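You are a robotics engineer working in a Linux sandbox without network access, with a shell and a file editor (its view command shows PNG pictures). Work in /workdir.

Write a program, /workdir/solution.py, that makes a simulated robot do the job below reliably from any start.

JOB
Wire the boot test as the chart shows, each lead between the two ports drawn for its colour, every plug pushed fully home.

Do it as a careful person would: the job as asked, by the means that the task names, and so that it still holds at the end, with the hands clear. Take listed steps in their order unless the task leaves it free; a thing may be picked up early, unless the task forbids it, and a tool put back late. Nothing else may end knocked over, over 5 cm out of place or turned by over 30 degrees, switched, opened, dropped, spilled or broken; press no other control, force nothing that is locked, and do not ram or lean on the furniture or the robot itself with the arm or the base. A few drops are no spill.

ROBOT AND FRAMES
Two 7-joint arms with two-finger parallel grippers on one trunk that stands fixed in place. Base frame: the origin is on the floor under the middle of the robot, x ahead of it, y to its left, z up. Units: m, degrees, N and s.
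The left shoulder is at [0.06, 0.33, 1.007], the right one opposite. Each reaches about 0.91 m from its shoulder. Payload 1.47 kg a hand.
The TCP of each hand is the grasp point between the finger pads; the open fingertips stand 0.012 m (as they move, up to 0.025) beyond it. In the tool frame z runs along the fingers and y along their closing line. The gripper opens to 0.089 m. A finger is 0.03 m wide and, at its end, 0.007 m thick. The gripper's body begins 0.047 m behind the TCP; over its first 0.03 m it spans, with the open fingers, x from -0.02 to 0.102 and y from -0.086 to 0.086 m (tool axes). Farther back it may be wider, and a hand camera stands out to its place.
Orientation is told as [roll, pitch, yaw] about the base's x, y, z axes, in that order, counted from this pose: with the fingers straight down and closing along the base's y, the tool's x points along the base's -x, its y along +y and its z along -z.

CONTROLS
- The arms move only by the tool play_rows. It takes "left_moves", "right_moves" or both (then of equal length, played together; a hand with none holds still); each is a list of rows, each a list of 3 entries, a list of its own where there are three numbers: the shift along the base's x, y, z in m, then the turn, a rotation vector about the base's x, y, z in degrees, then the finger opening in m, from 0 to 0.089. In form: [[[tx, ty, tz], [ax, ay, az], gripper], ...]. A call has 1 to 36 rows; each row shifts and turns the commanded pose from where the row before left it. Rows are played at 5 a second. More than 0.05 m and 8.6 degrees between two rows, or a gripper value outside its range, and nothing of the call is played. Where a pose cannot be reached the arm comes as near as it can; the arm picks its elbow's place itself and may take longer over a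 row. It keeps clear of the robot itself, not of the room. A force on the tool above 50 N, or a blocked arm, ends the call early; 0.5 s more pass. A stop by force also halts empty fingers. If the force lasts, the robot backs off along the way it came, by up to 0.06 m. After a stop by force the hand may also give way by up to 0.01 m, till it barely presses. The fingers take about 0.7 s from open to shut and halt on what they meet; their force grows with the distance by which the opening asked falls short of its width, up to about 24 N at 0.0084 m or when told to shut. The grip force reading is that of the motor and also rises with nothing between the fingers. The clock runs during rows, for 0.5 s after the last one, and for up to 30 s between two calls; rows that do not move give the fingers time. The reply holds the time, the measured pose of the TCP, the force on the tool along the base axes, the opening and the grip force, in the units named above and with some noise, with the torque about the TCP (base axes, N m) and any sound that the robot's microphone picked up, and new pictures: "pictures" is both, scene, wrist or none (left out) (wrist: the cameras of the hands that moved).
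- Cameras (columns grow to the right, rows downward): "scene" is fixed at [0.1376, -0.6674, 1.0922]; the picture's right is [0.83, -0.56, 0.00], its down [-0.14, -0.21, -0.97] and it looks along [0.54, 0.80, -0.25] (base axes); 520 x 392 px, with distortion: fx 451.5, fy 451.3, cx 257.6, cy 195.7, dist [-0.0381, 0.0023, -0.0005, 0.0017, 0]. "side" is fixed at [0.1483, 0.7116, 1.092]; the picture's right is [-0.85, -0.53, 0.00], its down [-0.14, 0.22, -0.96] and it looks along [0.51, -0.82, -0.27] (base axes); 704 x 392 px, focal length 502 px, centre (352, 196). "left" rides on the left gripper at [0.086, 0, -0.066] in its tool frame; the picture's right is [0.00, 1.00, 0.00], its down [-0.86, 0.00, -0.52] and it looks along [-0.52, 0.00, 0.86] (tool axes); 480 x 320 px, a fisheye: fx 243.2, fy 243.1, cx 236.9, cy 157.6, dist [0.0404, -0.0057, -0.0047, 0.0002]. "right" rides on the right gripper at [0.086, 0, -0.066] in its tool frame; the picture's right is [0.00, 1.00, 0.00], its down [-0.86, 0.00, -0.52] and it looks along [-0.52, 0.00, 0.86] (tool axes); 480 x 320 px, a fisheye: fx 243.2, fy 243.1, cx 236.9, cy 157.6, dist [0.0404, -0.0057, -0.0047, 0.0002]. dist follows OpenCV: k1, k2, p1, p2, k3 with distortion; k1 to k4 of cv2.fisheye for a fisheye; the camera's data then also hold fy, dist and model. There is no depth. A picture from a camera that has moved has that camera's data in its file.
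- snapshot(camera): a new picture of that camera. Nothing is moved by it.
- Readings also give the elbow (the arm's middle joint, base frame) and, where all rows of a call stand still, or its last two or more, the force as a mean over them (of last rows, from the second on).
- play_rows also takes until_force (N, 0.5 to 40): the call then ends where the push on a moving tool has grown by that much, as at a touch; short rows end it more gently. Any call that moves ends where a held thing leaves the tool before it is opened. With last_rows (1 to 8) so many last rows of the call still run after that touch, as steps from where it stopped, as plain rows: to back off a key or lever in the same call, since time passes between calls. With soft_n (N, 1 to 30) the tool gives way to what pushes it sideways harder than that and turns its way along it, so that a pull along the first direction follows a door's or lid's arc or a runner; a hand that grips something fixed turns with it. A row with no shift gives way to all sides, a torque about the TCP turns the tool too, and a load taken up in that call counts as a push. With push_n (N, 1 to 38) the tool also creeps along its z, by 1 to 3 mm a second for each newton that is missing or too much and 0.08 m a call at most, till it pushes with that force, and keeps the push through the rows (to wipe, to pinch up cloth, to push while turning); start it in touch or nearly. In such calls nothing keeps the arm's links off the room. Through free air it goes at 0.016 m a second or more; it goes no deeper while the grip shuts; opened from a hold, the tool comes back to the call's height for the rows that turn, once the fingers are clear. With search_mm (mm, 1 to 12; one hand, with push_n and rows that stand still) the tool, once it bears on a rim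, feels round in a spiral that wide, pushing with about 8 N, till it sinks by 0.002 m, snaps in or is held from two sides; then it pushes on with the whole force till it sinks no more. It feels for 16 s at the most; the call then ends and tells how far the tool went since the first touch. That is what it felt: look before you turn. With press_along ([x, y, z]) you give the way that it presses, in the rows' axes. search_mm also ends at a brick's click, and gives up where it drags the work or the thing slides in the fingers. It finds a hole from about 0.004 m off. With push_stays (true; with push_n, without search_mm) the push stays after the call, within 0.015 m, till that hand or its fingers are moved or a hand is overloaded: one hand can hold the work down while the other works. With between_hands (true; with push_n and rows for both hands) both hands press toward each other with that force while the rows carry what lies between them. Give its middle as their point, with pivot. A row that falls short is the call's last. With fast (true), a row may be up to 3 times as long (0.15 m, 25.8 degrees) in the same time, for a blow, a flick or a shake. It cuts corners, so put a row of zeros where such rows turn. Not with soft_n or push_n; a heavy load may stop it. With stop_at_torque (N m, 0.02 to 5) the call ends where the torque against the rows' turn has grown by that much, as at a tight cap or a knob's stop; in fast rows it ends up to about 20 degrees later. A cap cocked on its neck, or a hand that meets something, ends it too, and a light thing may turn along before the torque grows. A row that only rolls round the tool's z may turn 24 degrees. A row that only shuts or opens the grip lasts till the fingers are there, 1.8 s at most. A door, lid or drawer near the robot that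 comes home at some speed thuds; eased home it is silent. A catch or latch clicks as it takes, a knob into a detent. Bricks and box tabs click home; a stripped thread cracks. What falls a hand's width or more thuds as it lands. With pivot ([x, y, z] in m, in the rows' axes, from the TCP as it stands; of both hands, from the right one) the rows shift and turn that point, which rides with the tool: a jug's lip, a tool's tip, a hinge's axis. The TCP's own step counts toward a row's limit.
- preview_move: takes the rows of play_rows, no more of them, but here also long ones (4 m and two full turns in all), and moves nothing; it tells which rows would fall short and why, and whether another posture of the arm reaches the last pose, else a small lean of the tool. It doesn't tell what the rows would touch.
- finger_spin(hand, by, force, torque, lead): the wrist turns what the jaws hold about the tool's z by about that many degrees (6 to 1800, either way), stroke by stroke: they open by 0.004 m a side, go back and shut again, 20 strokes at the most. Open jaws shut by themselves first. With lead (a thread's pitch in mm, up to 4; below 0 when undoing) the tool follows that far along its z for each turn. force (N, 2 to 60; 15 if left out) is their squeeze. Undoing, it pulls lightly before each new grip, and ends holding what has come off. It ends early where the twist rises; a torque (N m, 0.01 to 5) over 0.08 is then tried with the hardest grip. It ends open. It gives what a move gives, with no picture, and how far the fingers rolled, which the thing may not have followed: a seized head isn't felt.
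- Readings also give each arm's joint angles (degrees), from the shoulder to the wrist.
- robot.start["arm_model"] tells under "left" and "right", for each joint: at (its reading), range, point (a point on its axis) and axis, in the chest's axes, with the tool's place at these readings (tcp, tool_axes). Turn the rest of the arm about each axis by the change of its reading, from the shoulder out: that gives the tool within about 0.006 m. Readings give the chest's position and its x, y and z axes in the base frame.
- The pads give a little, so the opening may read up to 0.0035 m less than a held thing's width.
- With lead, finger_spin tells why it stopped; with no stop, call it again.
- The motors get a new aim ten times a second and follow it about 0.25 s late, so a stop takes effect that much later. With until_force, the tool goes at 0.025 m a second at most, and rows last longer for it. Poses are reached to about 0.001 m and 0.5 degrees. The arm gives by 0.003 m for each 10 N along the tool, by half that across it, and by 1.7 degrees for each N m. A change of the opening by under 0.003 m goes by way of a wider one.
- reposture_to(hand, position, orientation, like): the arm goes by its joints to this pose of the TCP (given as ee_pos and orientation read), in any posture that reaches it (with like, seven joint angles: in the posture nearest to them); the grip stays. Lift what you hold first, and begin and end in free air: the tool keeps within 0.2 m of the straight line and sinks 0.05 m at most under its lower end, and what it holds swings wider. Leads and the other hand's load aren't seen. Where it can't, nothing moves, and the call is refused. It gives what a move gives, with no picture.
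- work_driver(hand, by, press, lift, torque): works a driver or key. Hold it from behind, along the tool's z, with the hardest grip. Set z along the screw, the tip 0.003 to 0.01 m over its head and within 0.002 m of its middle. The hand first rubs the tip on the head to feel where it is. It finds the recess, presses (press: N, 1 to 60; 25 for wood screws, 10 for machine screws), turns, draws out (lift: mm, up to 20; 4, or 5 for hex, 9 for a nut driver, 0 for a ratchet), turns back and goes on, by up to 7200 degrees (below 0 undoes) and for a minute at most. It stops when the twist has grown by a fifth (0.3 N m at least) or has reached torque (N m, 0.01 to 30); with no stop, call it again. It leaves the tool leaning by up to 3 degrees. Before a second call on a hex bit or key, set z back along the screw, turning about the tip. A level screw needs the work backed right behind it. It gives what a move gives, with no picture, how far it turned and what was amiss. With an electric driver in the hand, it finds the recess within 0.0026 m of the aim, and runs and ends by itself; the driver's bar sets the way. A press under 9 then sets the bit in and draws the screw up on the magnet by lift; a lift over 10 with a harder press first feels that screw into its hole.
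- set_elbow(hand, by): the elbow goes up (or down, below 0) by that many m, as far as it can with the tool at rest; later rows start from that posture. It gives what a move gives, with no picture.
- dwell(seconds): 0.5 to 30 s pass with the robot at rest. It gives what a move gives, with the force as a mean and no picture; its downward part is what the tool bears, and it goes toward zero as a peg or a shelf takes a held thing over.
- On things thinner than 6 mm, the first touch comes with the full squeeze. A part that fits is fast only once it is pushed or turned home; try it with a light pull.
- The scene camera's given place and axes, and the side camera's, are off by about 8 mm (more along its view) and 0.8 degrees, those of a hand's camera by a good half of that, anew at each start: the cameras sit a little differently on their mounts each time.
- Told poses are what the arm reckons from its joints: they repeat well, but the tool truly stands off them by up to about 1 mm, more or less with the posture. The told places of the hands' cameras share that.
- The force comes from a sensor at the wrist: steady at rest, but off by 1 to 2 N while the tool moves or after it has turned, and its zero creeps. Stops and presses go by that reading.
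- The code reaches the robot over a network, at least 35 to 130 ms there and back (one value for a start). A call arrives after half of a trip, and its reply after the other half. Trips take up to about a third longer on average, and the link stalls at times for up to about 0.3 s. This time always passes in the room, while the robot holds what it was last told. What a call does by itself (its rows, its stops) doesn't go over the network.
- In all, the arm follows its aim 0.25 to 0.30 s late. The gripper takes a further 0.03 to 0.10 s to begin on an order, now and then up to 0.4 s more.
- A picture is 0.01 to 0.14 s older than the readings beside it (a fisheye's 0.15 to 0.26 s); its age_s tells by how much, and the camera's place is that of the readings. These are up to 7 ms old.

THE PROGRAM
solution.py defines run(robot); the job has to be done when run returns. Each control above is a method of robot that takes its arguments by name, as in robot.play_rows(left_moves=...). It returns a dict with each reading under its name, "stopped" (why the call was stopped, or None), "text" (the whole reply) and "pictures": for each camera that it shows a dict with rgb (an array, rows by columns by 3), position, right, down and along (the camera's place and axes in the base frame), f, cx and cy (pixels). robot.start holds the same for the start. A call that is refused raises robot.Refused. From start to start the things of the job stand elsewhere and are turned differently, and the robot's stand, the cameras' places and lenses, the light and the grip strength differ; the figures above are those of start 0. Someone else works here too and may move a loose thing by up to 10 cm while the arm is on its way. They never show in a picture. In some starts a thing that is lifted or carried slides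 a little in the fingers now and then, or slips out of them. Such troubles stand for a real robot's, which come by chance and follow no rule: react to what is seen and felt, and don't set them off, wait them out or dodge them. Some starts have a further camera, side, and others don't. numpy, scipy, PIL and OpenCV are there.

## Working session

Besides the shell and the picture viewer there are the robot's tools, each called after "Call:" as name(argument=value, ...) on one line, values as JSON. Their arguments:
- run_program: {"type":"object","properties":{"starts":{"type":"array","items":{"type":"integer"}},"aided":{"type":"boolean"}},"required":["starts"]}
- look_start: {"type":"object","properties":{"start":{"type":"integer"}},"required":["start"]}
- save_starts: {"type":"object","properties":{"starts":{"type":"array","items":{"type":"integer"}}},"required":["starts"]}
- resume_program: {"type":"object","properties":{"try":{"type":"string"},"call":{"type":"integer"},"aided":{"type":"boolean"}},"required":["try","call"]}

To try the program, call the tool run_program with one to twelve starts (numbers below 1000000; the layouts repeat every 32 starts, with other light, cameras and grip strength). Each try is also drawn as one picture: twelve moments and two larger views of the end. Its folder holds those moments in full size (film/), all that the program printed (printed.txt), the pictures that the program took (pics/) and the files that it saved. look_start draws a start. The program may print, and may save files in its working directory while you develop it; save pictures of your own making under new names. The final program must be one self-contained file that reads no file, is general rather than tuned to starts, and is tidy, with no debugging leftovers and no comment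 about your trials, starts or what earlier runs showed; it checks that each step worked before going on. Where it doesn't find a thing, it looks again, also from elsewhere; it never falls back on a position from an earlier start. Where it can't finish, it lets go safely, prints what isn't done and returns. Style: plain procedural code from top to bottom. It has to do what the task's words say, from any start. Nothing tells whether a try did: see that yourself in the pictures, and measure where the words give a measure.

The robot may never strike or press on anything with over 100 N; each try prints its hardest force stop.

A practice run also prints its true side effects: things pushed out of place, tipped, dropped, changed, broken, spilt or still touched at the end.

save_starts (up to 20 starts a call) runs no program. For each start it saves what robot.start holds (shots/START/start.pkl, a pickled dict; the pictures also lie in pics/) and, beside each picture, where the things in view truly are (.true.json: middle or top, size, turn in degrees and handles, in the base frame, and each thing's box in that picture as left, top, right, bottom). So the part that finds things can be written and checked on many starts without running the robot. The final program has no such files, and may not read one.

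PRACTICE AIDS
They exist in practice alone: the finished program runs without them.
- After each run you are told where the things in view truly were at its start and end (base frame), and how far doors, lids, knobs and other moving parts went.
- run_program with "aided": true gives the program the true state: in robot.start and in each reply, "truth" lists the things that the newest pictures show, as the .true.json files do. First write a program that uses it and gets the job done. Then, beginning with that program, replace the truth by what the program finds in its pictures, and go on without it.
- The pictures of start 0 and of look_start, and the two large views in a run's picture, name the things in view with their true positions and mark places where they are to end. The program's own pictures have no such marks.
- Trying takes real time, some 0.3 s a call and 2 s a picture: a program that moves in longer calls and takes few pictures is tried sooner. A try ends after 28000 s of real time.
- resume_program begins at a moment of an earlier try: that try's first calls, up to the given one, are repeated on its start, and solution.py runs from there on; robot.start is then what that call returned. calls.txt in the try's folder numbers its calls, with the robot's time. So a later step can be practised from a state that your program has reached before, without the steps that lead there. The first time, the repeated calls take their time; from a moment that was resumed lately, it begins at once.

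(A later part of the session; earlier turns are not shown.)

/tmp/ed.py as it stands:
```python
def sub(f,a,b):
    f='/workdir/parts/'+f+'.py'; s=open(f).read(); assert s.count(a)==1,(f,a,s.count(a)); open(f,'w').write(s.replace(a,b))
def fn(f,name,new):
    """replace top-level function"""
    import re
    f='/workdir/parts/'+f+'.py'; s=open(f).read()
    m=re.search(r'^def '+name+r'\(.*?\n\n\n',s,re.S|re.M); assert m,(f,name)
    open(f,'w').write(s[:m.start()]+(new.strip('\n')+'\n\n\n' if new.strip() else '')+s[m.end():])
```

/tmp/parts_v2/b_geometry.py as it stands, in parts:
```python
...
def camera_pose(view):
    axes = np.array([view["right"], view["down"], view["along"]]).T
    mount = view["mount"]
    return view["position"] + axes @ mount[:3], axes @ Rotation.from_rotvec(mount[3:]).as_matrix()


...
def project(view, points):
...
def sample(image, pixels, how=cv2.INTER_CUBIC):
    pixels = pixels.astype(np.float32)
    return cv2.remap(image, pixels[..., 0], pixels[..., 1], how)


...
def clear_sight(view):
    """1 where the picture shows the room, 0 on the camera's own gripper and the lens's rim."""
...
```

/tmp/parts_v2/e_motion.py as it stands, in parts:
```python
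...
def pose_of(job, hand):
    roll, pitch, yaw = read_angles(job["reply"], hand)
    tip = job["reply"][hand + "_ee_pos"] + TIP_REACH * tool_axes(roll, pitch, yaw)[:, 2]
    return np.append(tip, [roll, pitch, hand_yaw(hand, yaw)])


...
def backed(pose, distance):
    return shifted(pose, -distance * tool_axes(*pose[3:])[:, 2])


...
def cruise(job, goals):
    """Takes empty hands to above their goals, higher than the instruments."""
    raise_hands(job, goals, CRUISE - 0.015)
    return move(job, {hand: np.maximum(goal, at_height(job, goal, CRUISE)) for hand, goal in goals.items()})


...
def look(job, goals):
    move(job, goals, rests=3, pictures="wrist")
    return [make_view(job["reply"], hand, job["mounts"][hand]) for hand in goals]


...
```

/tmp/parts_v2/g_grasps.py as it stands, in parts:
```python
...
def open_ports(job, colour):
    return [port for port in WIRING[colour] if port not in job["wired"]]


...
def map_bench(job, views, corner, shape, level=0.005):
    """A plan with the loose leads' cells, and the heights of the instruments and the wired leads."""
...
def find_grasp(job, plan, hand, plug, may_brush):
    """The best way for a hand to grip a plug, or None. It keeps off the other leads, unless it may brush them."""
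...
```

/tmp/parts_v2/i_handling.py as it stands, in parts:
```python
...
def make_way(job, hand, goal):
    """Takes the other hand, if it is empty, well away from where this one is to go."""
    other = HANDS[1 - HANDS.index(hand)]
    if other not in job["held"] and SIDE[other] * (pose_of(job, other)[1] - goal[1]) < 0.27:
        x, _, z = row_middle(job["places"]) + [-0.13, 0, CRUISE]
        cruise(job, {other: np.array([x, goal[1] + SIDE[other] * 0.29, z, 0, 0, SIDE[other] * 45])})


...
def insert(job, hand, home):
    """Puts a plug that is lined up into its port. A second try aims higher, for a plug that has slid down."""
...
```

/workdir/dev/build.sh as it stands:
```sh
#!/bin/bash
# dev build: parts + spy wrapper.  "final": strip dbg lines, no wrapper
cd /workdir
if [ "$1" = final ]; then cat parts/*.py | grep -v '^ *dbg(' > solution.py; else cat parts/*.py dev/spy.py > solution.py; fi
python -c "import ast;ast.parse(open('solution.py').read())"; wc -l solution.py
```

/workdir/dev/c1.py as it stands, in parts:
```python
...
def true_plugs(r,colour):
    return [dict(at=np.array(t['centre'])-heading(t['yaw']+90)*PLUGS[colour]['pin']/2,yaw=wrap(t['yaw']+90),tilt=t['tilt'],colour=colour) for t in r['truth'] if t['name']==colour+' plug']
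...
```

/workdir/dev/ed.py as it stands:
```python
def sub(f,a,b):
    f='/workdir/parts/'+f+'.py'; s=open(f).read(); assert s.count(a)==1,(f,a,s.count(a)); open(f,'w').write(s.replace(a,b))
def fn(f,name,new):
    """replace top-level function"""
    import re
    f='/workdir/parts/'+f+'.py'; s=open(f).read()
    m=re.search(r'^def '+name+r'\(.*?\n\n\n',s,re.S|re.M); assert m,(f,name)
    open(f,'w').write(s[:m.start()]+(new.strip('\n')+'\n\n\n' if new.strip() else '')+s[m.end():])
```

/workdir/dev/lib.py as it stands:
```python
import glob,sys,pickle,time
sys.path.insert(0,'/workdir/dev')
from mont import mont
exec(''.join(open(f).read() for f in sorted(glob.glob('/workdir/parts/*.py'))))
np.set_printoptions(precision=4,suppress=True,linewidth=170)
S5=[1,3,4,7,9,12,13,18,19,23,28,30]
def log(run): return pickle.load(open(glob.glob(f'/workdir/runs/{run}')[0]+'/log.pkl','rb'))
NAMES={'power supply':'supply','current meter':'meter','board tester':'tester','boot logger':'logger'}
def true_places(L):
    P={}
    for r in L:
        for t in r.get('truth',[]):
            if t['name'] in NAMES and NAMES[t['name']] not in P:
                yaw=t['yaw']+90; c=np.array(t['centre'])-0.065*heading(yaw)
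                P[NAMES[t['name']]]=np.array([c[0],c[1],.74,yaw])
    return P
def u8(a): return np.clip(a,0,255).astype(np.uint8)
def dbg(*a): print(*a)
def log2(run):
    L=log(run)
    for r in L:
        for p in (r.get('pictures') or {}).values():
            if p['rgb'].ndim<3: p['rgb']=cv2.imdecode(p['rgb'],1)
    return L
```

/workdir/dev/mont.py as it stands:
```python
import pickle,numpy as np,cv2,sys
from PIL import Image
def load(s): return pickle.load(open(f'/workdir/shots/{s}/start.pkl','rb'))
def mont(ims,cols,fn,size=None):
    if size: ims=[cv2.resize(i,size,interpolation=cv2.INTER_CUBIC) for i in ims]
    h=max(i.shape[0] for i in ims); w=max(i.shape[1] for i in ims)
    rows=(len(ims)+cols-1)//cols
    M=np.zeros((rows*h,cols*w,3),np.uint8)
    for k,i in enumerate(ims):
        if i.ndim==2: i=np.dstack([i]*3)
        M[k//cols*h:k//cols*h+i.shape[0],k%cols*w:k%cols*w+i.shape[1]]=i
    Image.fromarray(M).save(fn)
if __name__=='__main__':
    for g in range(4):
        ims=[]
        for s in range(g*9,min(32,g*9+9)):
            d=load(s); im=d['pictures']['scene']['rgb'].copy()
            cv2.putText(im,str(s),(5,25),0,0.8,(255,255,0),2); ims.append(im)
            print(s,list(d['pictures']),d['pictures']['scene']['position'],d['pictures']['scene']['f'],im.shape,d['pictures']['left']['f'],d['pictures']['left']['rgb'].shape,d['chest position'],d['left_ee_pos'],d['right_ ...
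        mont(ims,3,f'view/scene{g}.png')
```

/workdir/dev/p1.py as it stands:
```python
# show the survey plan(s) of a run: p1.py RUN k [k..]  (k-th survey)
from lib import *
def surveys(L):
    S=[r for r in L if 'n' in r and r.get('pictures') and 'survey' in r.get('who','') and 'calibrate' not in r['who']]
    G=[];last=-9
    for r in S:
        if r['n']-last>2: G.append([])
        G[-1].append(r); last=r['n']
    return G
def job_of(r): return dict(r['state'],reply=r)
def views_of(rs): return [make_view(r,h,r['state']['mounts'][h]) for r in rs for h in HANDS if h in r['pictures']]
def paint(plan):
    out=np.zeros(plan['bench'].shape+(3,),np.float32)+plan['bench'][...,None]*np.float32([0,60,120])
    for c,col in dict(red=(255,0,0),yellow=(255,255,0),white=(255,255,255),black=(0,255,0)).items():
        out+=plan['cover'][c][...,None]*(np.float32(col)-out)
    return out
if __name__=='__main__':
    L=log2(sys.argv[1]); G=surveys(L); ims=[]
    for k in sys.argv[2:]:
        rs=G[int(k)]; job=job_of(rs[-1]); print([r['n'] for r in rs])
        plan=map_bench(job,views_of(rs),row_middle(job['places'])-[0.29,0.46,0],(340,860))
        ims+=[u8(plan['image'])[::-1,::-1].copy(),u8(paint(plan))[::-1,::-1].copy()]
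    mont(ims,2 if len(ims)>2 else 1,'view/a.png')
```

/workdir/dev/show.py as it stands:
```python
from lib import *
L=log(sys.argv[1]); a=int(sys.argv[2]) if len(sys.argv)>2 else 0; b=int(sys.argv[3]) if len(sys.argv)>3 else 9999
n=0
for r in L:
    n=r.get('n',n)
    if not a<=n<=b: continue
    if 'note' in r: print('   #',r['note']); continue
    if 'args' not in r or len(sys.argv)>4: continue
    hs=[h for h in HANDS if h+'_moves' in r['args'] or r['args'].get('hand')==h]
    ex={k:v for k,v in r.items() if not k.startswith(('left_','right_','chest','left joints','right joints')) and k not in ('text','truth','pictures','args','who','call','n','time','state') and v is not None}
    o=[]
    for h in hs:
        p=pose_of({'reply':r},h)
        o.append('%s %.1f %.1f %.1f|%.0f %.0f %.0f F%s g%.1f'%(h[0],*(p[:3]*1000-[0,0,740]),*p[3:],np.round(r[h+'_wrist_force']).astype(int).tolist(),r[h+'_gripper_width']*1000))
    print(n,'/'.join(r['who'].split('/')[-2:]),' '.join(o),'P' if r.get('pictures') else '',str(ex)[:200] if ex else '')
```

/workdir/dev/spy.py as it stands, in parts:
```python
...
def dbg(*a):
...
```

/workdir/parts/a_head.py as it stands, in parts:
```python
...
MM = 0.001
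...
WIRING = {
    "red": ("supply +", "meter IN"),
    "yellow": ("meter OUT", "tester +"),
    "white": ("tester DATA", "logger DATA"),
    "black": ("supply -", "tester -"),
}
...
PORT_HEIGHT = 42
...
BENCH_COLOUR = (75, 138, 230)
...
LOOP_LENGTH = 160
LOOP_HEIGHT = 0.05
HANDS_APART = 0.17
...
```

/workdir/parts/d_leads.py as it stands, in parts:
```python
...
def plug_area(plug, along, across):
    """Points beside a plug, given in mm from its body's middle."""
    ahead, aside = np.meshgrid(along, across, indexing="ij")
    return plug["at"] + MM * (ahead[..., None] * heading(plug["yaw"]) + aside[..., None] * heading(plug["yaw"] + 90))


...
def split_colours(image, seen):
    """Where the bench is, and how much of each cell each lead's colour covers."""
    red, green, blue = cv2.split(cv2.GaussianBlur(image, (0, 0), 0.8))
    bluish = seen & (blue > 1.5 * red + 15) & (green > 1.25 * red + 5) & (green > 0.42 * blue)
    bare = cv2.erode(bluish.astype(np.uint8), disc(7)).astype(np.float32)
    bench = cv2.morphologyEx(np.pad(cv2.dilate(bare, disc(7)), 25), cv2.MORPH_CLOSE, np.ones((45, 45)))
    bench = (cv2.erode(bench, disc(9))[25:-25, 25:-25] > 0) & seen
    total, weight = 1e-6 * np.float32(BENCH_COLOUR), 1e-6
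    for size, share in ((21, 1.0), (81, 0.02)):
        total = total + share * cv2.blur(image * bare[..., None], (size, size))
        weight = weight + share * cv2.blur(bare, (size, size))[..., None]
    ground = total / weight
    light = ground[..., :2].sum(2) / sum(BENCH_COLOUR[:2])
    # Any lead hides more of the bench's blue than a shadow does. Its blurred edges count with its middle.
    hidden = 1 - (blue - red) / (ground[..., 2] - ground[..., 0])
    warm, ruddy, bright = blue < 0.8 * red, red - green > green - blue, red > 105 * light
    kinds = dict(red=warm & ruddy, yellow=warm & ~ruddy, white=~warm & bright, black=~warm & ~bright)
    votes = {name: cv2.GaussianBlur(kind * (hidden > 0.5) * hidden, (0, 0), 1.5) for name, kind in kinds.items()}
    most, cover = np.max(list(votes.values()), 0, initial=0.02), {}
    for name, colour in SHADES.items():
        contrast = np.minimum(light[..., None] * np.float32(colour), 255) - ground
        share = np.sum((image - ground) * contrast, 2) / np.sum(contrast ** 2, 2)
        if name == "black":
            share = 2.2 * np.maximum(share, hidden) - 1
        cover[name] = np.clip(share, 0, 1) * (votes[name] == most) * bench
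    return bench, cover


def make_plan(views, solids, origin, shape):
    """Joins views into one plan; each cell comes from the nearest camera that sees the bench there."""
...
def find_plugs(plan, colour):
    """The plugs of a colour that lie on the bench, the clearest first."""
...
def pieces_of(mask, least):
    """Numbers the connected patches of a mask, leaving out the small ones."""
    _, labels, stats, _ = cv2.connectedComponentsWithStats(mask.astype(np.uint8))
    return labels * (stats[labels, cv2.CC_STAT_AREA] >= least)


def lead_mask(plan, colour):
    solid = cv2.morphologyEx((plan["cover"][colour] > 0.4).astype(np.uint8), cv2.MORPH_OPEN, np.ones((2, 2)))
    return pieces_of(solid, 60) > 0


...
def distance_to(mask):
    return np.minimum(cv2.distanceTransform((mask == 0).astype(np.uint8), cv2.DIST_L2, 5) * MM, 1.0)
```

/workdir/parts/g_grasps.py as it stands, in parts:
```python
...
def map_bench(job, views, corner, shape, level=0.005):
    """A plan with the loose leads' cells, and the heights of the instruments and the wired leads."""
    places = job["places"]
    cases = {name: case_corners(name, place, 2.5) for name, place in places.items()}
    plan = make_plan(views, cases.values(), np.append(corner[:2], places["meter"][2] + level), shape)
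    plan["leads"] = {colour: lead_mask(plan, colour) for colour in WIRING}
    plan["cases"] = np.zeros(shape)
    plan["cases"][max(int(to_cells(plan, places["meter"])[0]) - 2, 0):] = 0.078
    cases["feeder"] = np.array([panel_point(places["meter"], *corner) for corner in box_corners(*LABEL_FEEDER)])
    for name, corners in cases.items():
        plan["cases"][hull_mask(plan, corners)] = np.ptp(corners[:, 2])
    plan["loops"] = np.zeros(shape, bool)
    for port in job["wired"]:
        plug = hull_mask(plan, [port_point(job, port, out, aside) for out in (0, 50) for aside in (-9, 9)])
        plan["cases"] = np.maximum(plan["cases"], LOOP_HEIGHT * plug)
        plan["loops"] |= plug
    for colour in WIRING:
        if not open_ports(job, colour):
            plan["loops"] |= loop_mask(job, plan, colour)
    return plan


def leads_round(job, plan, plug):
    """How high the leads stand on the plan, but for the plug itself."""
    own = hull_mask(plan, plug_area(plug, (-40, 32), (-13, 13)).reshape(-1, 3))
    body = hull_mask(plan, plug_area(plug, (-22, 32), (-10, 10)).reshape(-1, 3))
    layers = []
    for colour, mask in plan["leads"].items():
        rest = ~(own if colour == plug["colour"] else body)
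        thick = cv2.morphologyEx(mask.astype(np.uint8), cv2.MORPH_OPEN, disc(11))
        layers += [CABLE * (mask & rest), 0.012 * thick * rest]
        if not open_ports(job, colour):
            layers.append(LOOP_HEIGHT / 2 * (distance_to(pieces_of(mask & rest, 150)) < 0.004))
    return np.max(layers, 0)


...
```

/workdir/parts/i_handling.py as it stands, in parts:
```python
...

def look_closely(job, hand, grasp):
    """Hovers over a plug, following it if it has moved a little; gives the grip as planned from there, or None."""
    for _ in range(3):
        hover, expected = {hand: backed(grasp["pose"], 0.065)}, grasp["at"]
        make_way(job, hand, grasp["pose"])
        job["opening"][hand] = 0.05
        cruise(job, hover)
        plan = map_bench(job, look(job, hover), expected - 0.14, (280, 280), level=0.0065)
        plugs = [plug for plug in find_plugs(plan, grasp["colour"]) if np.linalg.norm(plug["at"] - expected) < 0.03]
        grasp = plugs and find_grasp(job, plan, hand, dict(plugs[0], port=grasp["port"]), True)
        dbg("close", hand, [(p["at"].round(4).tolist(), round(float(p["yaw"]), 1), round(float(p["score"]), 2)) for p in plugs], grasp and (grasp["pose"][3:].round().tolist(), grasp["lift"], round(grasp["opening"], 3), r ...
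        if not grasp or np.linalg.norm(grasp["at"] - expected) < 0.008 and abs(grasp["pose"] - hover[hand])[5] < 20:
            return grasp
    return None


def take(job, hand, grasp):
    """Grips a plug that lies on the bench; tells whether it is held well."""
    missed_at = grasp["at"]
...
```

View /workdir/view/a.png

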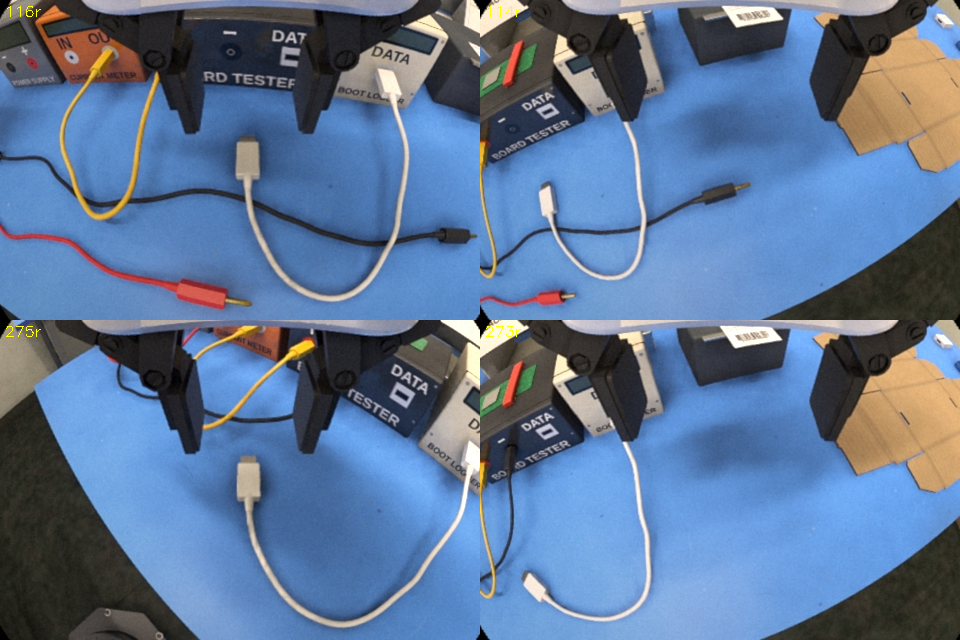

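```bash
cd /workdir/dev; cat > c2.py <<'E'
# c2.py RUN:n ... close-look plans
from p1 import *
ims=[];C={}
for a in sys.argv[1:]:
    run,n=a.split(':'); C.setdefault(run,None); C[run]=C[run] or {r['n']:r for r in log2(run) if 'n' in r}; r=C[run][int(n)]
    job=job_of(r); v=views_of([r]); p=pose_of(job,v[0]['hand']); aim=backed(p,-.065)[:3]
    plan=map_bench(job,v,aim-.14,(280,280),level=.0065)
    print(a,plan['image'][137:143,137:143].mean((0,1)).round(),plan['image'][165:170,160:165].mean((0,1)).round(),{c:round(float(m[137:143,137:143].mean()),2) for c,m in plan['cover'].items()},{c:[round(float(q['score']),2) for q in find_plugs(plan,c)] for c in WIRING})
    ims+=[u8(plan['image'])[::-1,::-1].copy(),u8(paint(plan))[::-1,::-1].copy()]
mont(ims,4,'/workdir/view/a.png')
E
python c2.py 013_start12:116 013_start12:275; cd ..; python dev/show.py 013_start13 11 21 | cut -c1-200 | tail -8;  python dev/show.py 013_start18 18 25 | cut -c1-200;  python dev/show.py 013_start12 199 206 | cut -c1-200
```

```text
013_start12:116 [168. 155. 133.] [ 63.  99. 150.] {'red': 0.0, 'yellow': 0.63, 'white': 0.0, 'black': 0.0} {'red': [0.82], 'yellow': [], 'white': [], 'black': []}
013_start12:275 [195. 179. 155.] [ 72. 111. 168.] {'red': 0.0, 'yellow': 0.57, 'white': 0.17, 'black': 0.0} {'red': [], 'yellow': [], 'white': [], 'black': []}
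16 <genexpr>/take l 568.9 139.7 8.5|-30 0 79 F[-2, 0, 3] g20.8  
   # landed [0.0762, -0.0605, 0.0131]
17 take/grip l 570.5 139.6 10.7|-30 -0 79 F[0, 0, 6] g0.0  
18 release/grip l 570.5 139.6 11.0|-30 -0 79 F[0, 0, 0] g26.0  
19 release/move l 534.2 146.7 66.8|-30 -0 79 F[0, 0, 0] g26.0  
20 release/move l 536.1 146.1 71.3|-31 -0 79 F[0, 0, 0] g26.0  
   # MISS left
21 raise_hands/move l 535.9 146.6 109.9|-31 -0 79 F[0, 0, 0] g26.0  
18 cruise/move r 566.6 -214.6 124.6|-0 0 -108 F[0, -1, 0] g50.0  
19 look/move r 566.1 -214.8 67.7|-0 0 -108 F[1, 0, 1] g50.0 P 
   # close right [([0.5626, -0.2211, 0.7455], -106.7, 0.92)] ([-11.0, 0.0, -107.0], 0, 0.024, 8)
20 take/move r 574.4 -217.5 56.1|-11 0 -106 F[0, 0, 0] g24.1  
21 take/move r 567.8 -215.1 22.7|-11 0 -107 F[1, 0, 0] g24.1  
22 <genexpr>/take r 567.5 -215.1 4.4|-11 0 -107 F[1, -1, 6] g24.1  
   # landed [3.0641, -0.8056, 1.7865]
23 release/grip r 567.6 -214.8 5.4|-10 1 -107 F[-1, 0, 3] g25.6  
24 release/move r 576.6 -218.4 69.5|-11 -0 -107 F[0, 0, 0] g25.6  
25 release/move r 579.4 -219.3 74.2|-10 1 -106 F[0, 0, 0] g25.6  
   # MISS right
199 cruise/move l 577.1 84.6 124.7|0 0 83 F[-1, 0, -1] g50.0  
200 look/move l 576.3 84.7 64.8|-0 -0 83 F[0, 0, -1] g50.0 P 
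   # close left [([0.5784, 0.0986, 0.7463], 83.0, 0.82)] ([0.0, 0.0, 83.0], 0, 0.026, -11)
201 take/move l 577.6 91.5 54.3|-0 -0 83 F[-1, 0, -1] g26.0  
202 take/move l 577.2 91.6 20.3|-0 -0 83 F[-1, 0, -1] g26.0  
203 <genexpr>/take l 581.3 91.5 3.5|-1 0 83 F[0, 1, 9] g26.5  
   # landed [3.8341, -0.1974, 3.7372]
204 release/grip l 581.3 91.5 3.5|-1 0 83 F[1, 1, 9] g26.5  
205 release/move l 577.5 92.3 67.4|0 0 83 F[0, 0, 0] g26.0  
206 release/move l 580.0 91.7 73.2|-0 0 83 F[0, 0, 0] g26.0  
   # MISS left
```

View /workdir/view/a.png

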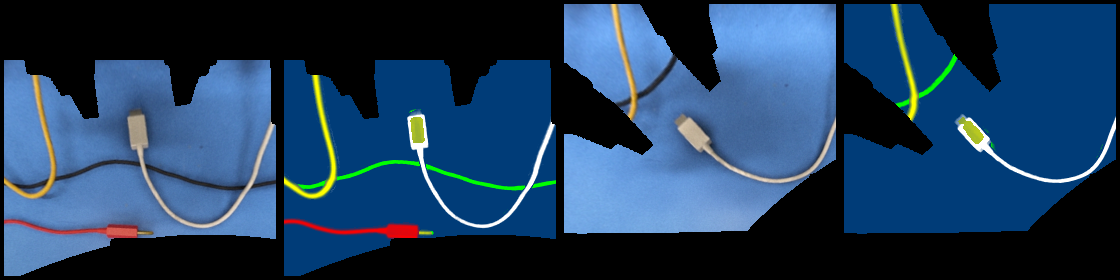

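```bash
cd /workdir/dev; cat > t3.py <<'E'
from c1 import *
from multiprocessing import Pool
def one(d):
    out=[]
    for r in log2(os.path.basename(d)):
        w=r.get('who','')
        if not(r.get('pictures') and ('look_closely' in w or 'survey' in w and 'calibrate' not in w)): continue
        for v in views_of([r]):
            im=cv2.GaussianBlur(v['rgb'],(0,0),.8); cl=clear_sight(v); R,G,B=cv2.split(im)
            bl=(cl>0)&(B>1.5*R+15)&(G>1.25*R+5)&(G>.42*B)&(B<245)&(B>100); g=np.median(im[bl],0)
            for c in WIRING:
                for t in true_plugs(r,c):
                    if t['at'][2]>.75 or np.linalg.norm(t['at']-camera_pose(v)[0])>.27: continue
                    px=project(v,plug_area(dict(t,at=t['at']+[0,0,.004]),(-7,0,7),(-2,2)))
                    if sample(cl,px,cv2.INTER_NEAREST).min()<1: continue
                    out.append((os.path.basename(d),r['n'],v['hand'],c,np.median(sample(im,px).reshape(-1,3),0),g))
    return out
if __name__=='__main__':
    D=sum(Pool(4).map(one,sorted(glob.glob('/workdir/runs/01[0-9]*'))),[]); pickle.dump(D,open('/tmp/cols.pkl','wb'))
E
nproc; time python t3.py; cat > t4.py <<'E'
from lib import *
D=pickle.load(open('/tmp/cols.pkl','rb')); q=[0,.5,5,50,95,99.5,100]
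for c in WIRING:
    P=np.array([d[4] for d in D if d[3]==c]); G=np.array([d[5] for d in D if d[3]==c])
    print(c,len(P))
    for e in (0,.5,1):
        N=P*(np.float32(BENCH_COLOUR)/G)**e; print('  B/R^%.1f'%e,np.percentile(N[:,2]/N[:,0],q).round(2),'G/R',np.percentile(N[:,1]/N[:,0],q).round(2))
print(np.percentile(G[:,0]/G[:,2],q),np.percentile(G[:,1]/G[:,2],q))
E
python t4.py
```

```text
2multiprocessing.pool.RemoteTraceback: 
"""
Traceback (most recent call last):
  File "/workdir/dev/t3.py", line 5, in one
    for r in log2(os.path.basename(d)):
             ~~~~^^^^^^^^^^^^^^^^^^^^^
  File "/workdir/dev/lib.py", line 20, in log2
    L=log(run)
  File "/workdir/dev/lib.py", line 7, in log
    def log(run): return pickle.load(open(glob.glob(f'/workdir/runs/{run}')[0]+'/log.pkl','rb'))
                                     ~~~~^^^^^^^^^^^^^^^^^^^^^^^^^^^^^^^^^^^^^^^^^^^^^^^^^^^^^^
FileNotFoundError: [Errno 2] No such file or directory: '/workdir/runs/011_start6/log.pkl'
"""

The above exception was the direct cause of the following exception:

Traceback (most recent call last):
  File "/workdir/dev/t3.py", line 19, in <module>
    D=sum(Pool(4).map(one,sorted(glob.glob('/workdir/runs/01[0-9]*'))),[]); pickle.dump(D,open('/tmp/cols.pkl','wb'))
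          ~~~~~~~~~~~^^^^^^^^^^^^^^^^^^^^^^^^^^^^^^^^^^^^^^^^^^^^^^^^^
FileNotFoundError: [Errno 2] No such file or directory: '/workdir/runs/011_start6/log.pkl'

real	0m11.322s
user	0m20.296s
sys	0m1.309s
Traceback (most recent call last):
  File "/workdir/dev/t4.py", line 2, in <module>
    D=pickle.load(open('/tmp/cols.pkl','rb')); q=[0,.5,5,50,95,99.5,100]
                  ~~~~^^^^^^^^^^^^^^^^^^^^^^
FileNotFoundError: [Errno 2] No such file or directory: '/tmp/cols.pkl'
```

```bash
cd /workdir/dev; sed -i "s#sorted(glob.glob('/workdir/runs/01\[0-9\]\*'))#[os.path.dirname(f) for f in sorted(glob.glob('/workdir/runs/0[1-9]*/log.pkl'))]#; s/Pool(4)/Pool(2)/" t3.py; python t3.py; python t4.py
```

```text
red 277
  B/R^0.0 [0.22 0.23 0.25 0.33 0.4  0.42 0.46] G/R [0.25 0.26 0.27 0.33 0.4  0.43 0.43]
  B/R^0.5 [0.25 0.25 0.27 0.36 0.43 0.45 0.47] G/R [0.28 0.28 0.3  0.36 0.43 0.45 0.48]
  B/R^1.0 [0.28 0.28 0.31 0.4  0.47 0.53 0.53] G/R [0.29 0.3  0.32 0.37 0.45 0.5  0.53]
yellow 485
  B/R^0.0 [0.16 0.17 0.19 0.28 0.5  0.66 1.08] G/R [0.74 0.75 0.76 0.83 0.94 0.99 1.15]
  B/R^0.5 [0.18 0.19 0.22 0.31 0.53 0.73 1.18] G/R [0.78 0.81 0.83 0.87 1.   1.07 1.2 ]
  B/R^1.0 [0.2  0.21 0.24 0.34 0.57 0.82 1.28] G/R [0.82 0.86 0.88 0.92 1.06 1.14 1.25]
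white 767
  B/R^0.0 [0.79 0.79 0.84 0.96 1.02 1.07 1.1 ] G/R [0.91 0.92 0.94 1.   1.03 1.05 1.06]
  B/R^0.5 [0.93 0.93 0.97 1.04 1.12 1.14 1.15] G/R [1.   1.01 1.02 1.05 1.08 1.09 1.11]
  B/R^1.0 [1.04 1.06 1.08 1.14 1.28 1.31 1.32] G/R [1.05 1.07 1.09 1.11 1.18 1.2  1.23]
black 833
  B/R^0.0 [0.7  0.86 0.89 1.03 1.27 1.38 1.47] G/R [0.69 0.9  0.94 1.   1.09 1.14 1.2 ]
  B/R^0.5 [0.79 0.97 1.03 1.13 1.35 1.46 1.61] G/R [0.74 0.94 1.02 1.06 1.13 1.19 1.25]
  B/R^1.0 [0.89 1.07 1.17 1.25 1.45 1.6  1.76] G/R [0.8  0.98 1.1  1.13 1.19 1.28 1.32]
[0.3329 0.3407 0.3576 0.3943 0.448  0.4681 0.4719] [0.5948 0.5976 0.6072 0.6473 0.6898 0.707  0.711 ]
```

```bash
cd /workdir/dev; python - <<'E'
from ed import *
sub('d_leads','''    warm, ruddy, bright = blue < 0.8 * red, red - green > green - blue, red > 105 * light
''','''    unclipped = bluish & (blue < 245)
    cast = np.sqrt((blue[unclipped].sum() + 5) / (red[unclipped].sum() + 2))
    warm, ruddy, bright = blue < 0.43 * cast * red, red - green > green - blue, red > 105 * light
''')
E
python c2.py 013_start12:116 013_start12:275 013_start12:200 013_start18:19; cp ../view/a.png ../view/b.png; cd ..; python - <<'E'
import sys; sys.path.insert(0,'dev')
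from lib import *
ims=[]
for run,n,c in (('013_start12',200,'left'),('013_start18',19,'right'),('013_start14',98,'right'),('013_start16',84,'right')):
    r=[r for r in log2(run) if r.get('n')==n][0]; ims.append(r['pictures'][c]['rgb'][::-1,::-1].copy())
    print(run,n,[(t['name'][0],np.round(t['centre'],4).tolist(),t['yaw'],t['tilt']) for t in r['truth'] if 'plug' in t['name'] and np.linalg.norm(t['centre']-pose_of({'reply':r},c)[:3])<.085])
mont(ims,2,'view/a.png')
E
python dev/show.py 013_start14 94 104 | cut -c1-200;  python dev/show.py 013_start16 80 90 | cut -c1-200
```

```text
013_start12:116 [168. 155. 133.] [ 63.  99. 150.] {'red': 0.0, 'yellow': 0.0, 'white': 1.0, 'black': 0.0} {'red': [0.82], 'yellow': [], 'white': [0.92], 'black': []}
013_start12:275 [195. 179. 155.] [ 72. 111. 168.] {'red': 0.0, 'yellow': 0.0, 'white': 1.0, 'black': 0.0} {'red': [], 'yellow': [], 'white': [0.91], 'black': []}
013_start12:200 [47. 49. 54.] [79. 62. 94.] {'red': 0.0, 'yellow': 0.0, 'white': 0.0, 'black': 0.99} {'red': [], 'yellow': [], 'white': [], 'black': [0.82]}
013_start18:19 [167. 168. 157.] [ 59. 104. 169.] {'red': 0.0, 'yellow': 0.0, 'white': 1.0, 'black': 0.0} {'red': [0.87], 'yellow': [], 'white': [0.92], 'black': [0.7]}
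013_start12 200 [('b', [0.579, 0.107, 0.746], -7.0, 90)]
013_start18 19 [('w', [0.562, -0.226, 0.745], 164.0, 86)]
013_start14 98 [('w', [0.513, -0.258, 0.744], 177.0, 90), ('b', [0.561, -0.307, 0.746], -173.0, 90)]
013_start16 84 [('w', [0.524, -0.278, 0.744], -175.0, 90), ('b', [0.474, -0.25, 0.746], 172.0, 90)]
94 take/move l 506.5 165.7 18.9|0 0 97 F[0, 0, 1] g26.0  
95 <genexpr>/take l 506.4 166.4 -0.3|0 0 96 F[-2, 1, 8] g26.4  
   # landed [-0.3265, 0.0021, 0.8312]
96 take/grip l 507.5 165.9 0.0|0 0 96 F[-2, 1, 9] g13.9  
97 cruise/move r 560.0 -291.8 124.1|0 0 -84 F[0, 0, 0] g49.9  
98 look/move r 559.7 -292.6 63.4|0 0 -84 F[0, 0, 0] g49.9 P 
   # close right [([0.5615, -0.2988, 0.7454], -83.6, 0.84)] ([0.0, 0.0, -84.0], 0, 0.026, -11)
99 take/move r 560.6 -291.5 53.8|-0 -0 -83 F[0, 0, 0] g26.0  
100 take/move r 561.1 -291.6 19.1|0 0 -83 F[0, 0, -1] g26.0  
101 <genexpr>/take r 561.3 -292.0 0.1|0 0 -84 F[-2, 0, 6] g26.4  
   # landed [0.6209, -0.1535, 1.2312]
102 take/grip r 562.0 -291.8 0.3|0 0 -84 F[-2, 0, 7] g13.6  
103 raise_hands/move l 506.6 166.3 45.3|0 -0 96 F[0, 0, 0] g13.6 r 560.7 -291.8 45.4|-0 0 -84 F[0, 0, 0] g13.6  
104 lift_clear/move l 507.8 166.6 48.4|-0 0 96 F[0, 0, 0] g13.6 r 562.4 -291.4 48.8|-0 0 -84 F[0, 0, 0] g13.6  
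80 take/move l 496.7 30.9 22.2|-0 -15 95 F[4, -3, -3] g28.8  
81 <genexpr>/take l 497.1 34.9 5.1|1 -15 95 F[-2, 1, 8] g29.5  
   # landed [0.5829, -0.9396, 2.2299]
82 take/grip l 495.7 33.7 5.6|1 -15 95 F[-5, 0, 9] g17.3  
83 cruise/move r 522.9 -265.3 124.4|0 -0 -85 F[0, -1, -2] g50.0  
84 look/move r 523.4 -266.1 64.4|0 0 -86 F[0, -1, -2] g50.0 P 
   # close right [([0.5228, -0.274, 0.7455], -85.4, 0.92)] ([0.0, 0.0, -85.0], 0, 0.029, -11)
85 take/move r 521.9 -266.5 53.9|-0 -0 -85 F[0, -1, -2] g28.8  
86 take/move r 522.4 -267.8 18.6|-0 -0 -85 F[0, -1, -2] g28.8  
87 <genexpr>/take r 523.0 -266.8 0.1|0 0 -86 F[-2, -1, 6] g29.5  
   # landed [0.83, 0.2301, 1.0926]
88 take/grip r 523.3 -266.7 0.3|0 0 -86 F[-2, 0, 7] g17.3  
89 raise_hands/move l 496.8 35.9 44.6|0 -15 95 F[0, 0, 0] g17.3 r 522.6 -266.0 45.3|0 0 -86 F[0, 1, -1] g17.3  
90 raise_hands/move l 495.7 34.0 48.6|1 -15 95 F[0, 0, 0] g17.3 r 523.9 -267.6 49.4|0 0 -86 F[0, 0, 0] g17.3  
```

View /workdir/view/a.png

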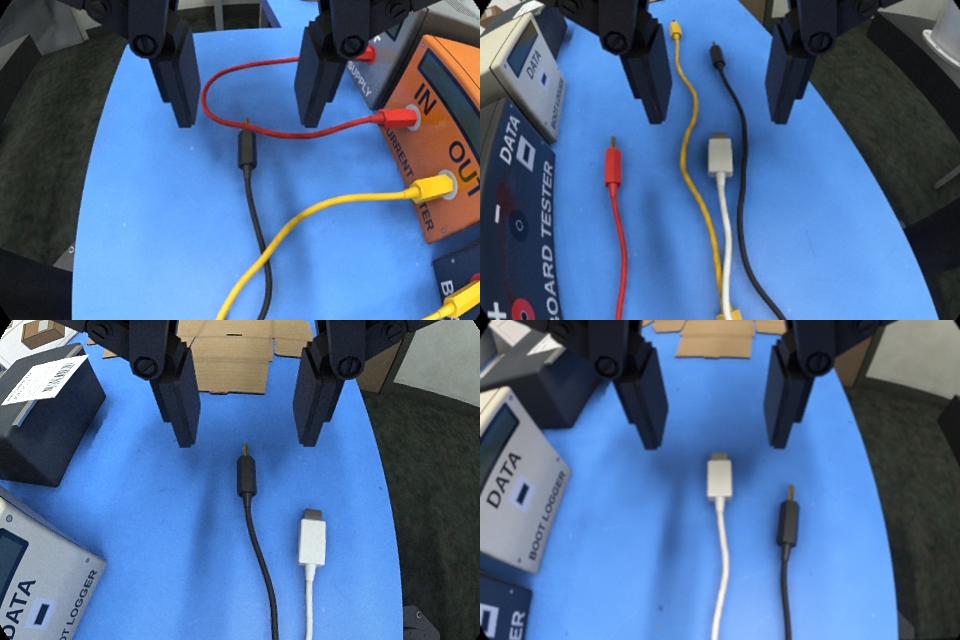

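View /workdir/view/b.png

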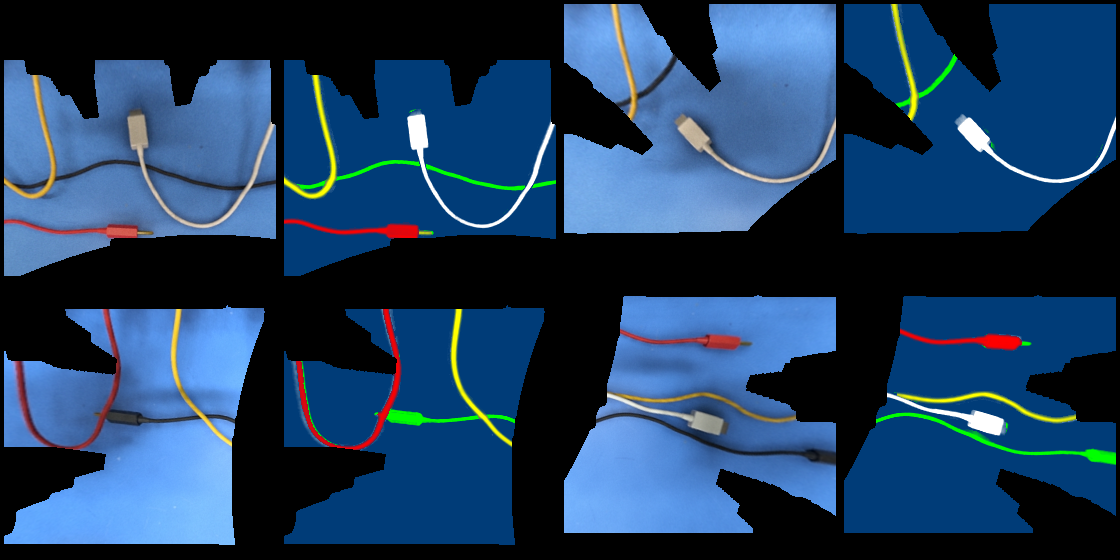

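```bash
cd /workdir/dev; python - <<'E'
from ed import *
sub('g_grasps','''    plan = make_plan(views, cases.values(), np.append(corner[:2], places["meter"][2] + level), shape)
    plan["leads"] = {colour: lead_mask(plan, colour) for colour in WIRING}
''','''    plan, raised = (make_plan(views, cases.values(), np.append(corner[:2], places["meter"][2] + height), shape)
                    for height in (level, LOOP_HEIGHT))
    plan["leads"] = {colour: lead_mask(plan if open_ports(job, colour) else raised, colour) for colour in WIRING}
''')
sub('g_grasps','LOOP_HEIGHT * plug)','(PORT_HEIGHT + 8) * MM * plug)')
sub('g_grasps','LOOP_HEIGHT / 2 * (distance_to(pieces_of(mask & rest, 150)) < 0.004))','LOOP_HEIGHT * (distance_to(pieces_of(mask, 150)) < 0.003))')
sub('a_head','LOOP_HEIGHT = 0.05','LOOP_HEIGHT = 0.026')
fn('i_handling','look_closely','''
def look_closely(job, hand, grasp):
    """Hovers over a plug, higher if it has moved or isn't seen; gives the grip as planned from there, or None."""
    for height in (0.065, 0.085, 0.11):
        hover, expected = {hand: backed(grasp["pose"], height)}, grasp["at"]
        make_way(job, hand, grasp["pose"])
        job["opening"][hand] = 0.05
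        cruise(job, hover)
        plan = map_bench(job, look(job, hover), expected - 0.14, (280, 280), level=0.0065)
        plugs = [plug for plug in find_plugs(plan, grasp["colour"]) if np.linalg.norm(plug["at"] - expected) < 0.03]
        dbg("close", hand, [(p["at"].round(4).tolist(), round(float(p["yaw"]), 1), round(float(p["score"]), 2)) for p in plugs])
        if plugs:
            grasp = find_grasp(job, plan, hand, dict(plugs[0], port=grasp["port"]), True)
            dbg("grasp", grasp and (grasp["pose"][3:].round().tolist(), grasp["lift"], round(grasp["opening"], 3), round(grasp["cost"])))
            if not grasp or np.linalg.norm(grasp["at"] - expected) < 0.008 and abs(grasp["pose"] - hover[hand])[5] < 20:
                return grasp
    return None
''')
E
cat jumps.py; cd ..; python dev/jumps.py '013*' 2>&1 | tail; dev/build.sh
```

```text
# leads that moved while no hand was near
from lib import *
import os
for d in sorted(glob.glob('/workdir/runs/'+sys.argv[1]),key=lambda d:int(d.split('start')[-1])):
    L=log(os.path.basename(d)); pos={}; touched=set()
    for r in L:
        if r.get('note','').startswith('HANDLE'): cur=r['note'].split()[1]
        if 'n' not in r: continue
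        for h in (r.get('state') or {}).get('held',{}).values(): pos.pop(h['colour'],None); touched.add(h['colour'])
        for t in r.get('truth') or []:
            if t['name'].endswith(' lead'):
                c=t['name'].split()[0]; p=np.array(t['centre'])*1000
                if c in pos and np.abs(p-pos[c][0]).max()>(25 if c in touched else 10): print(d.split('/')[-1],pos[c][1],r['n'],r['who'][-30:],'cur',cur if r['n']>9 else '',c,(p-pos[c][0]).round())
                pos[c]=p,r['n']
013_start13 120 121 le/lift_clear/raise_hands/move cur white yellow [ 7.  0. 40.]
013_start13 121 122 up/handle/plug_in/line_up/move cur white yellow [-75. -28. -34.]
013_start13 133 134 up/handle/plug_in/line_up/move cur white yellow [-8. 29. -6.]
013_start13 161 162 le/lift_clear/raise_hands/move cur yellow white [ 4. -1. 28.]
1339 solution.py
```

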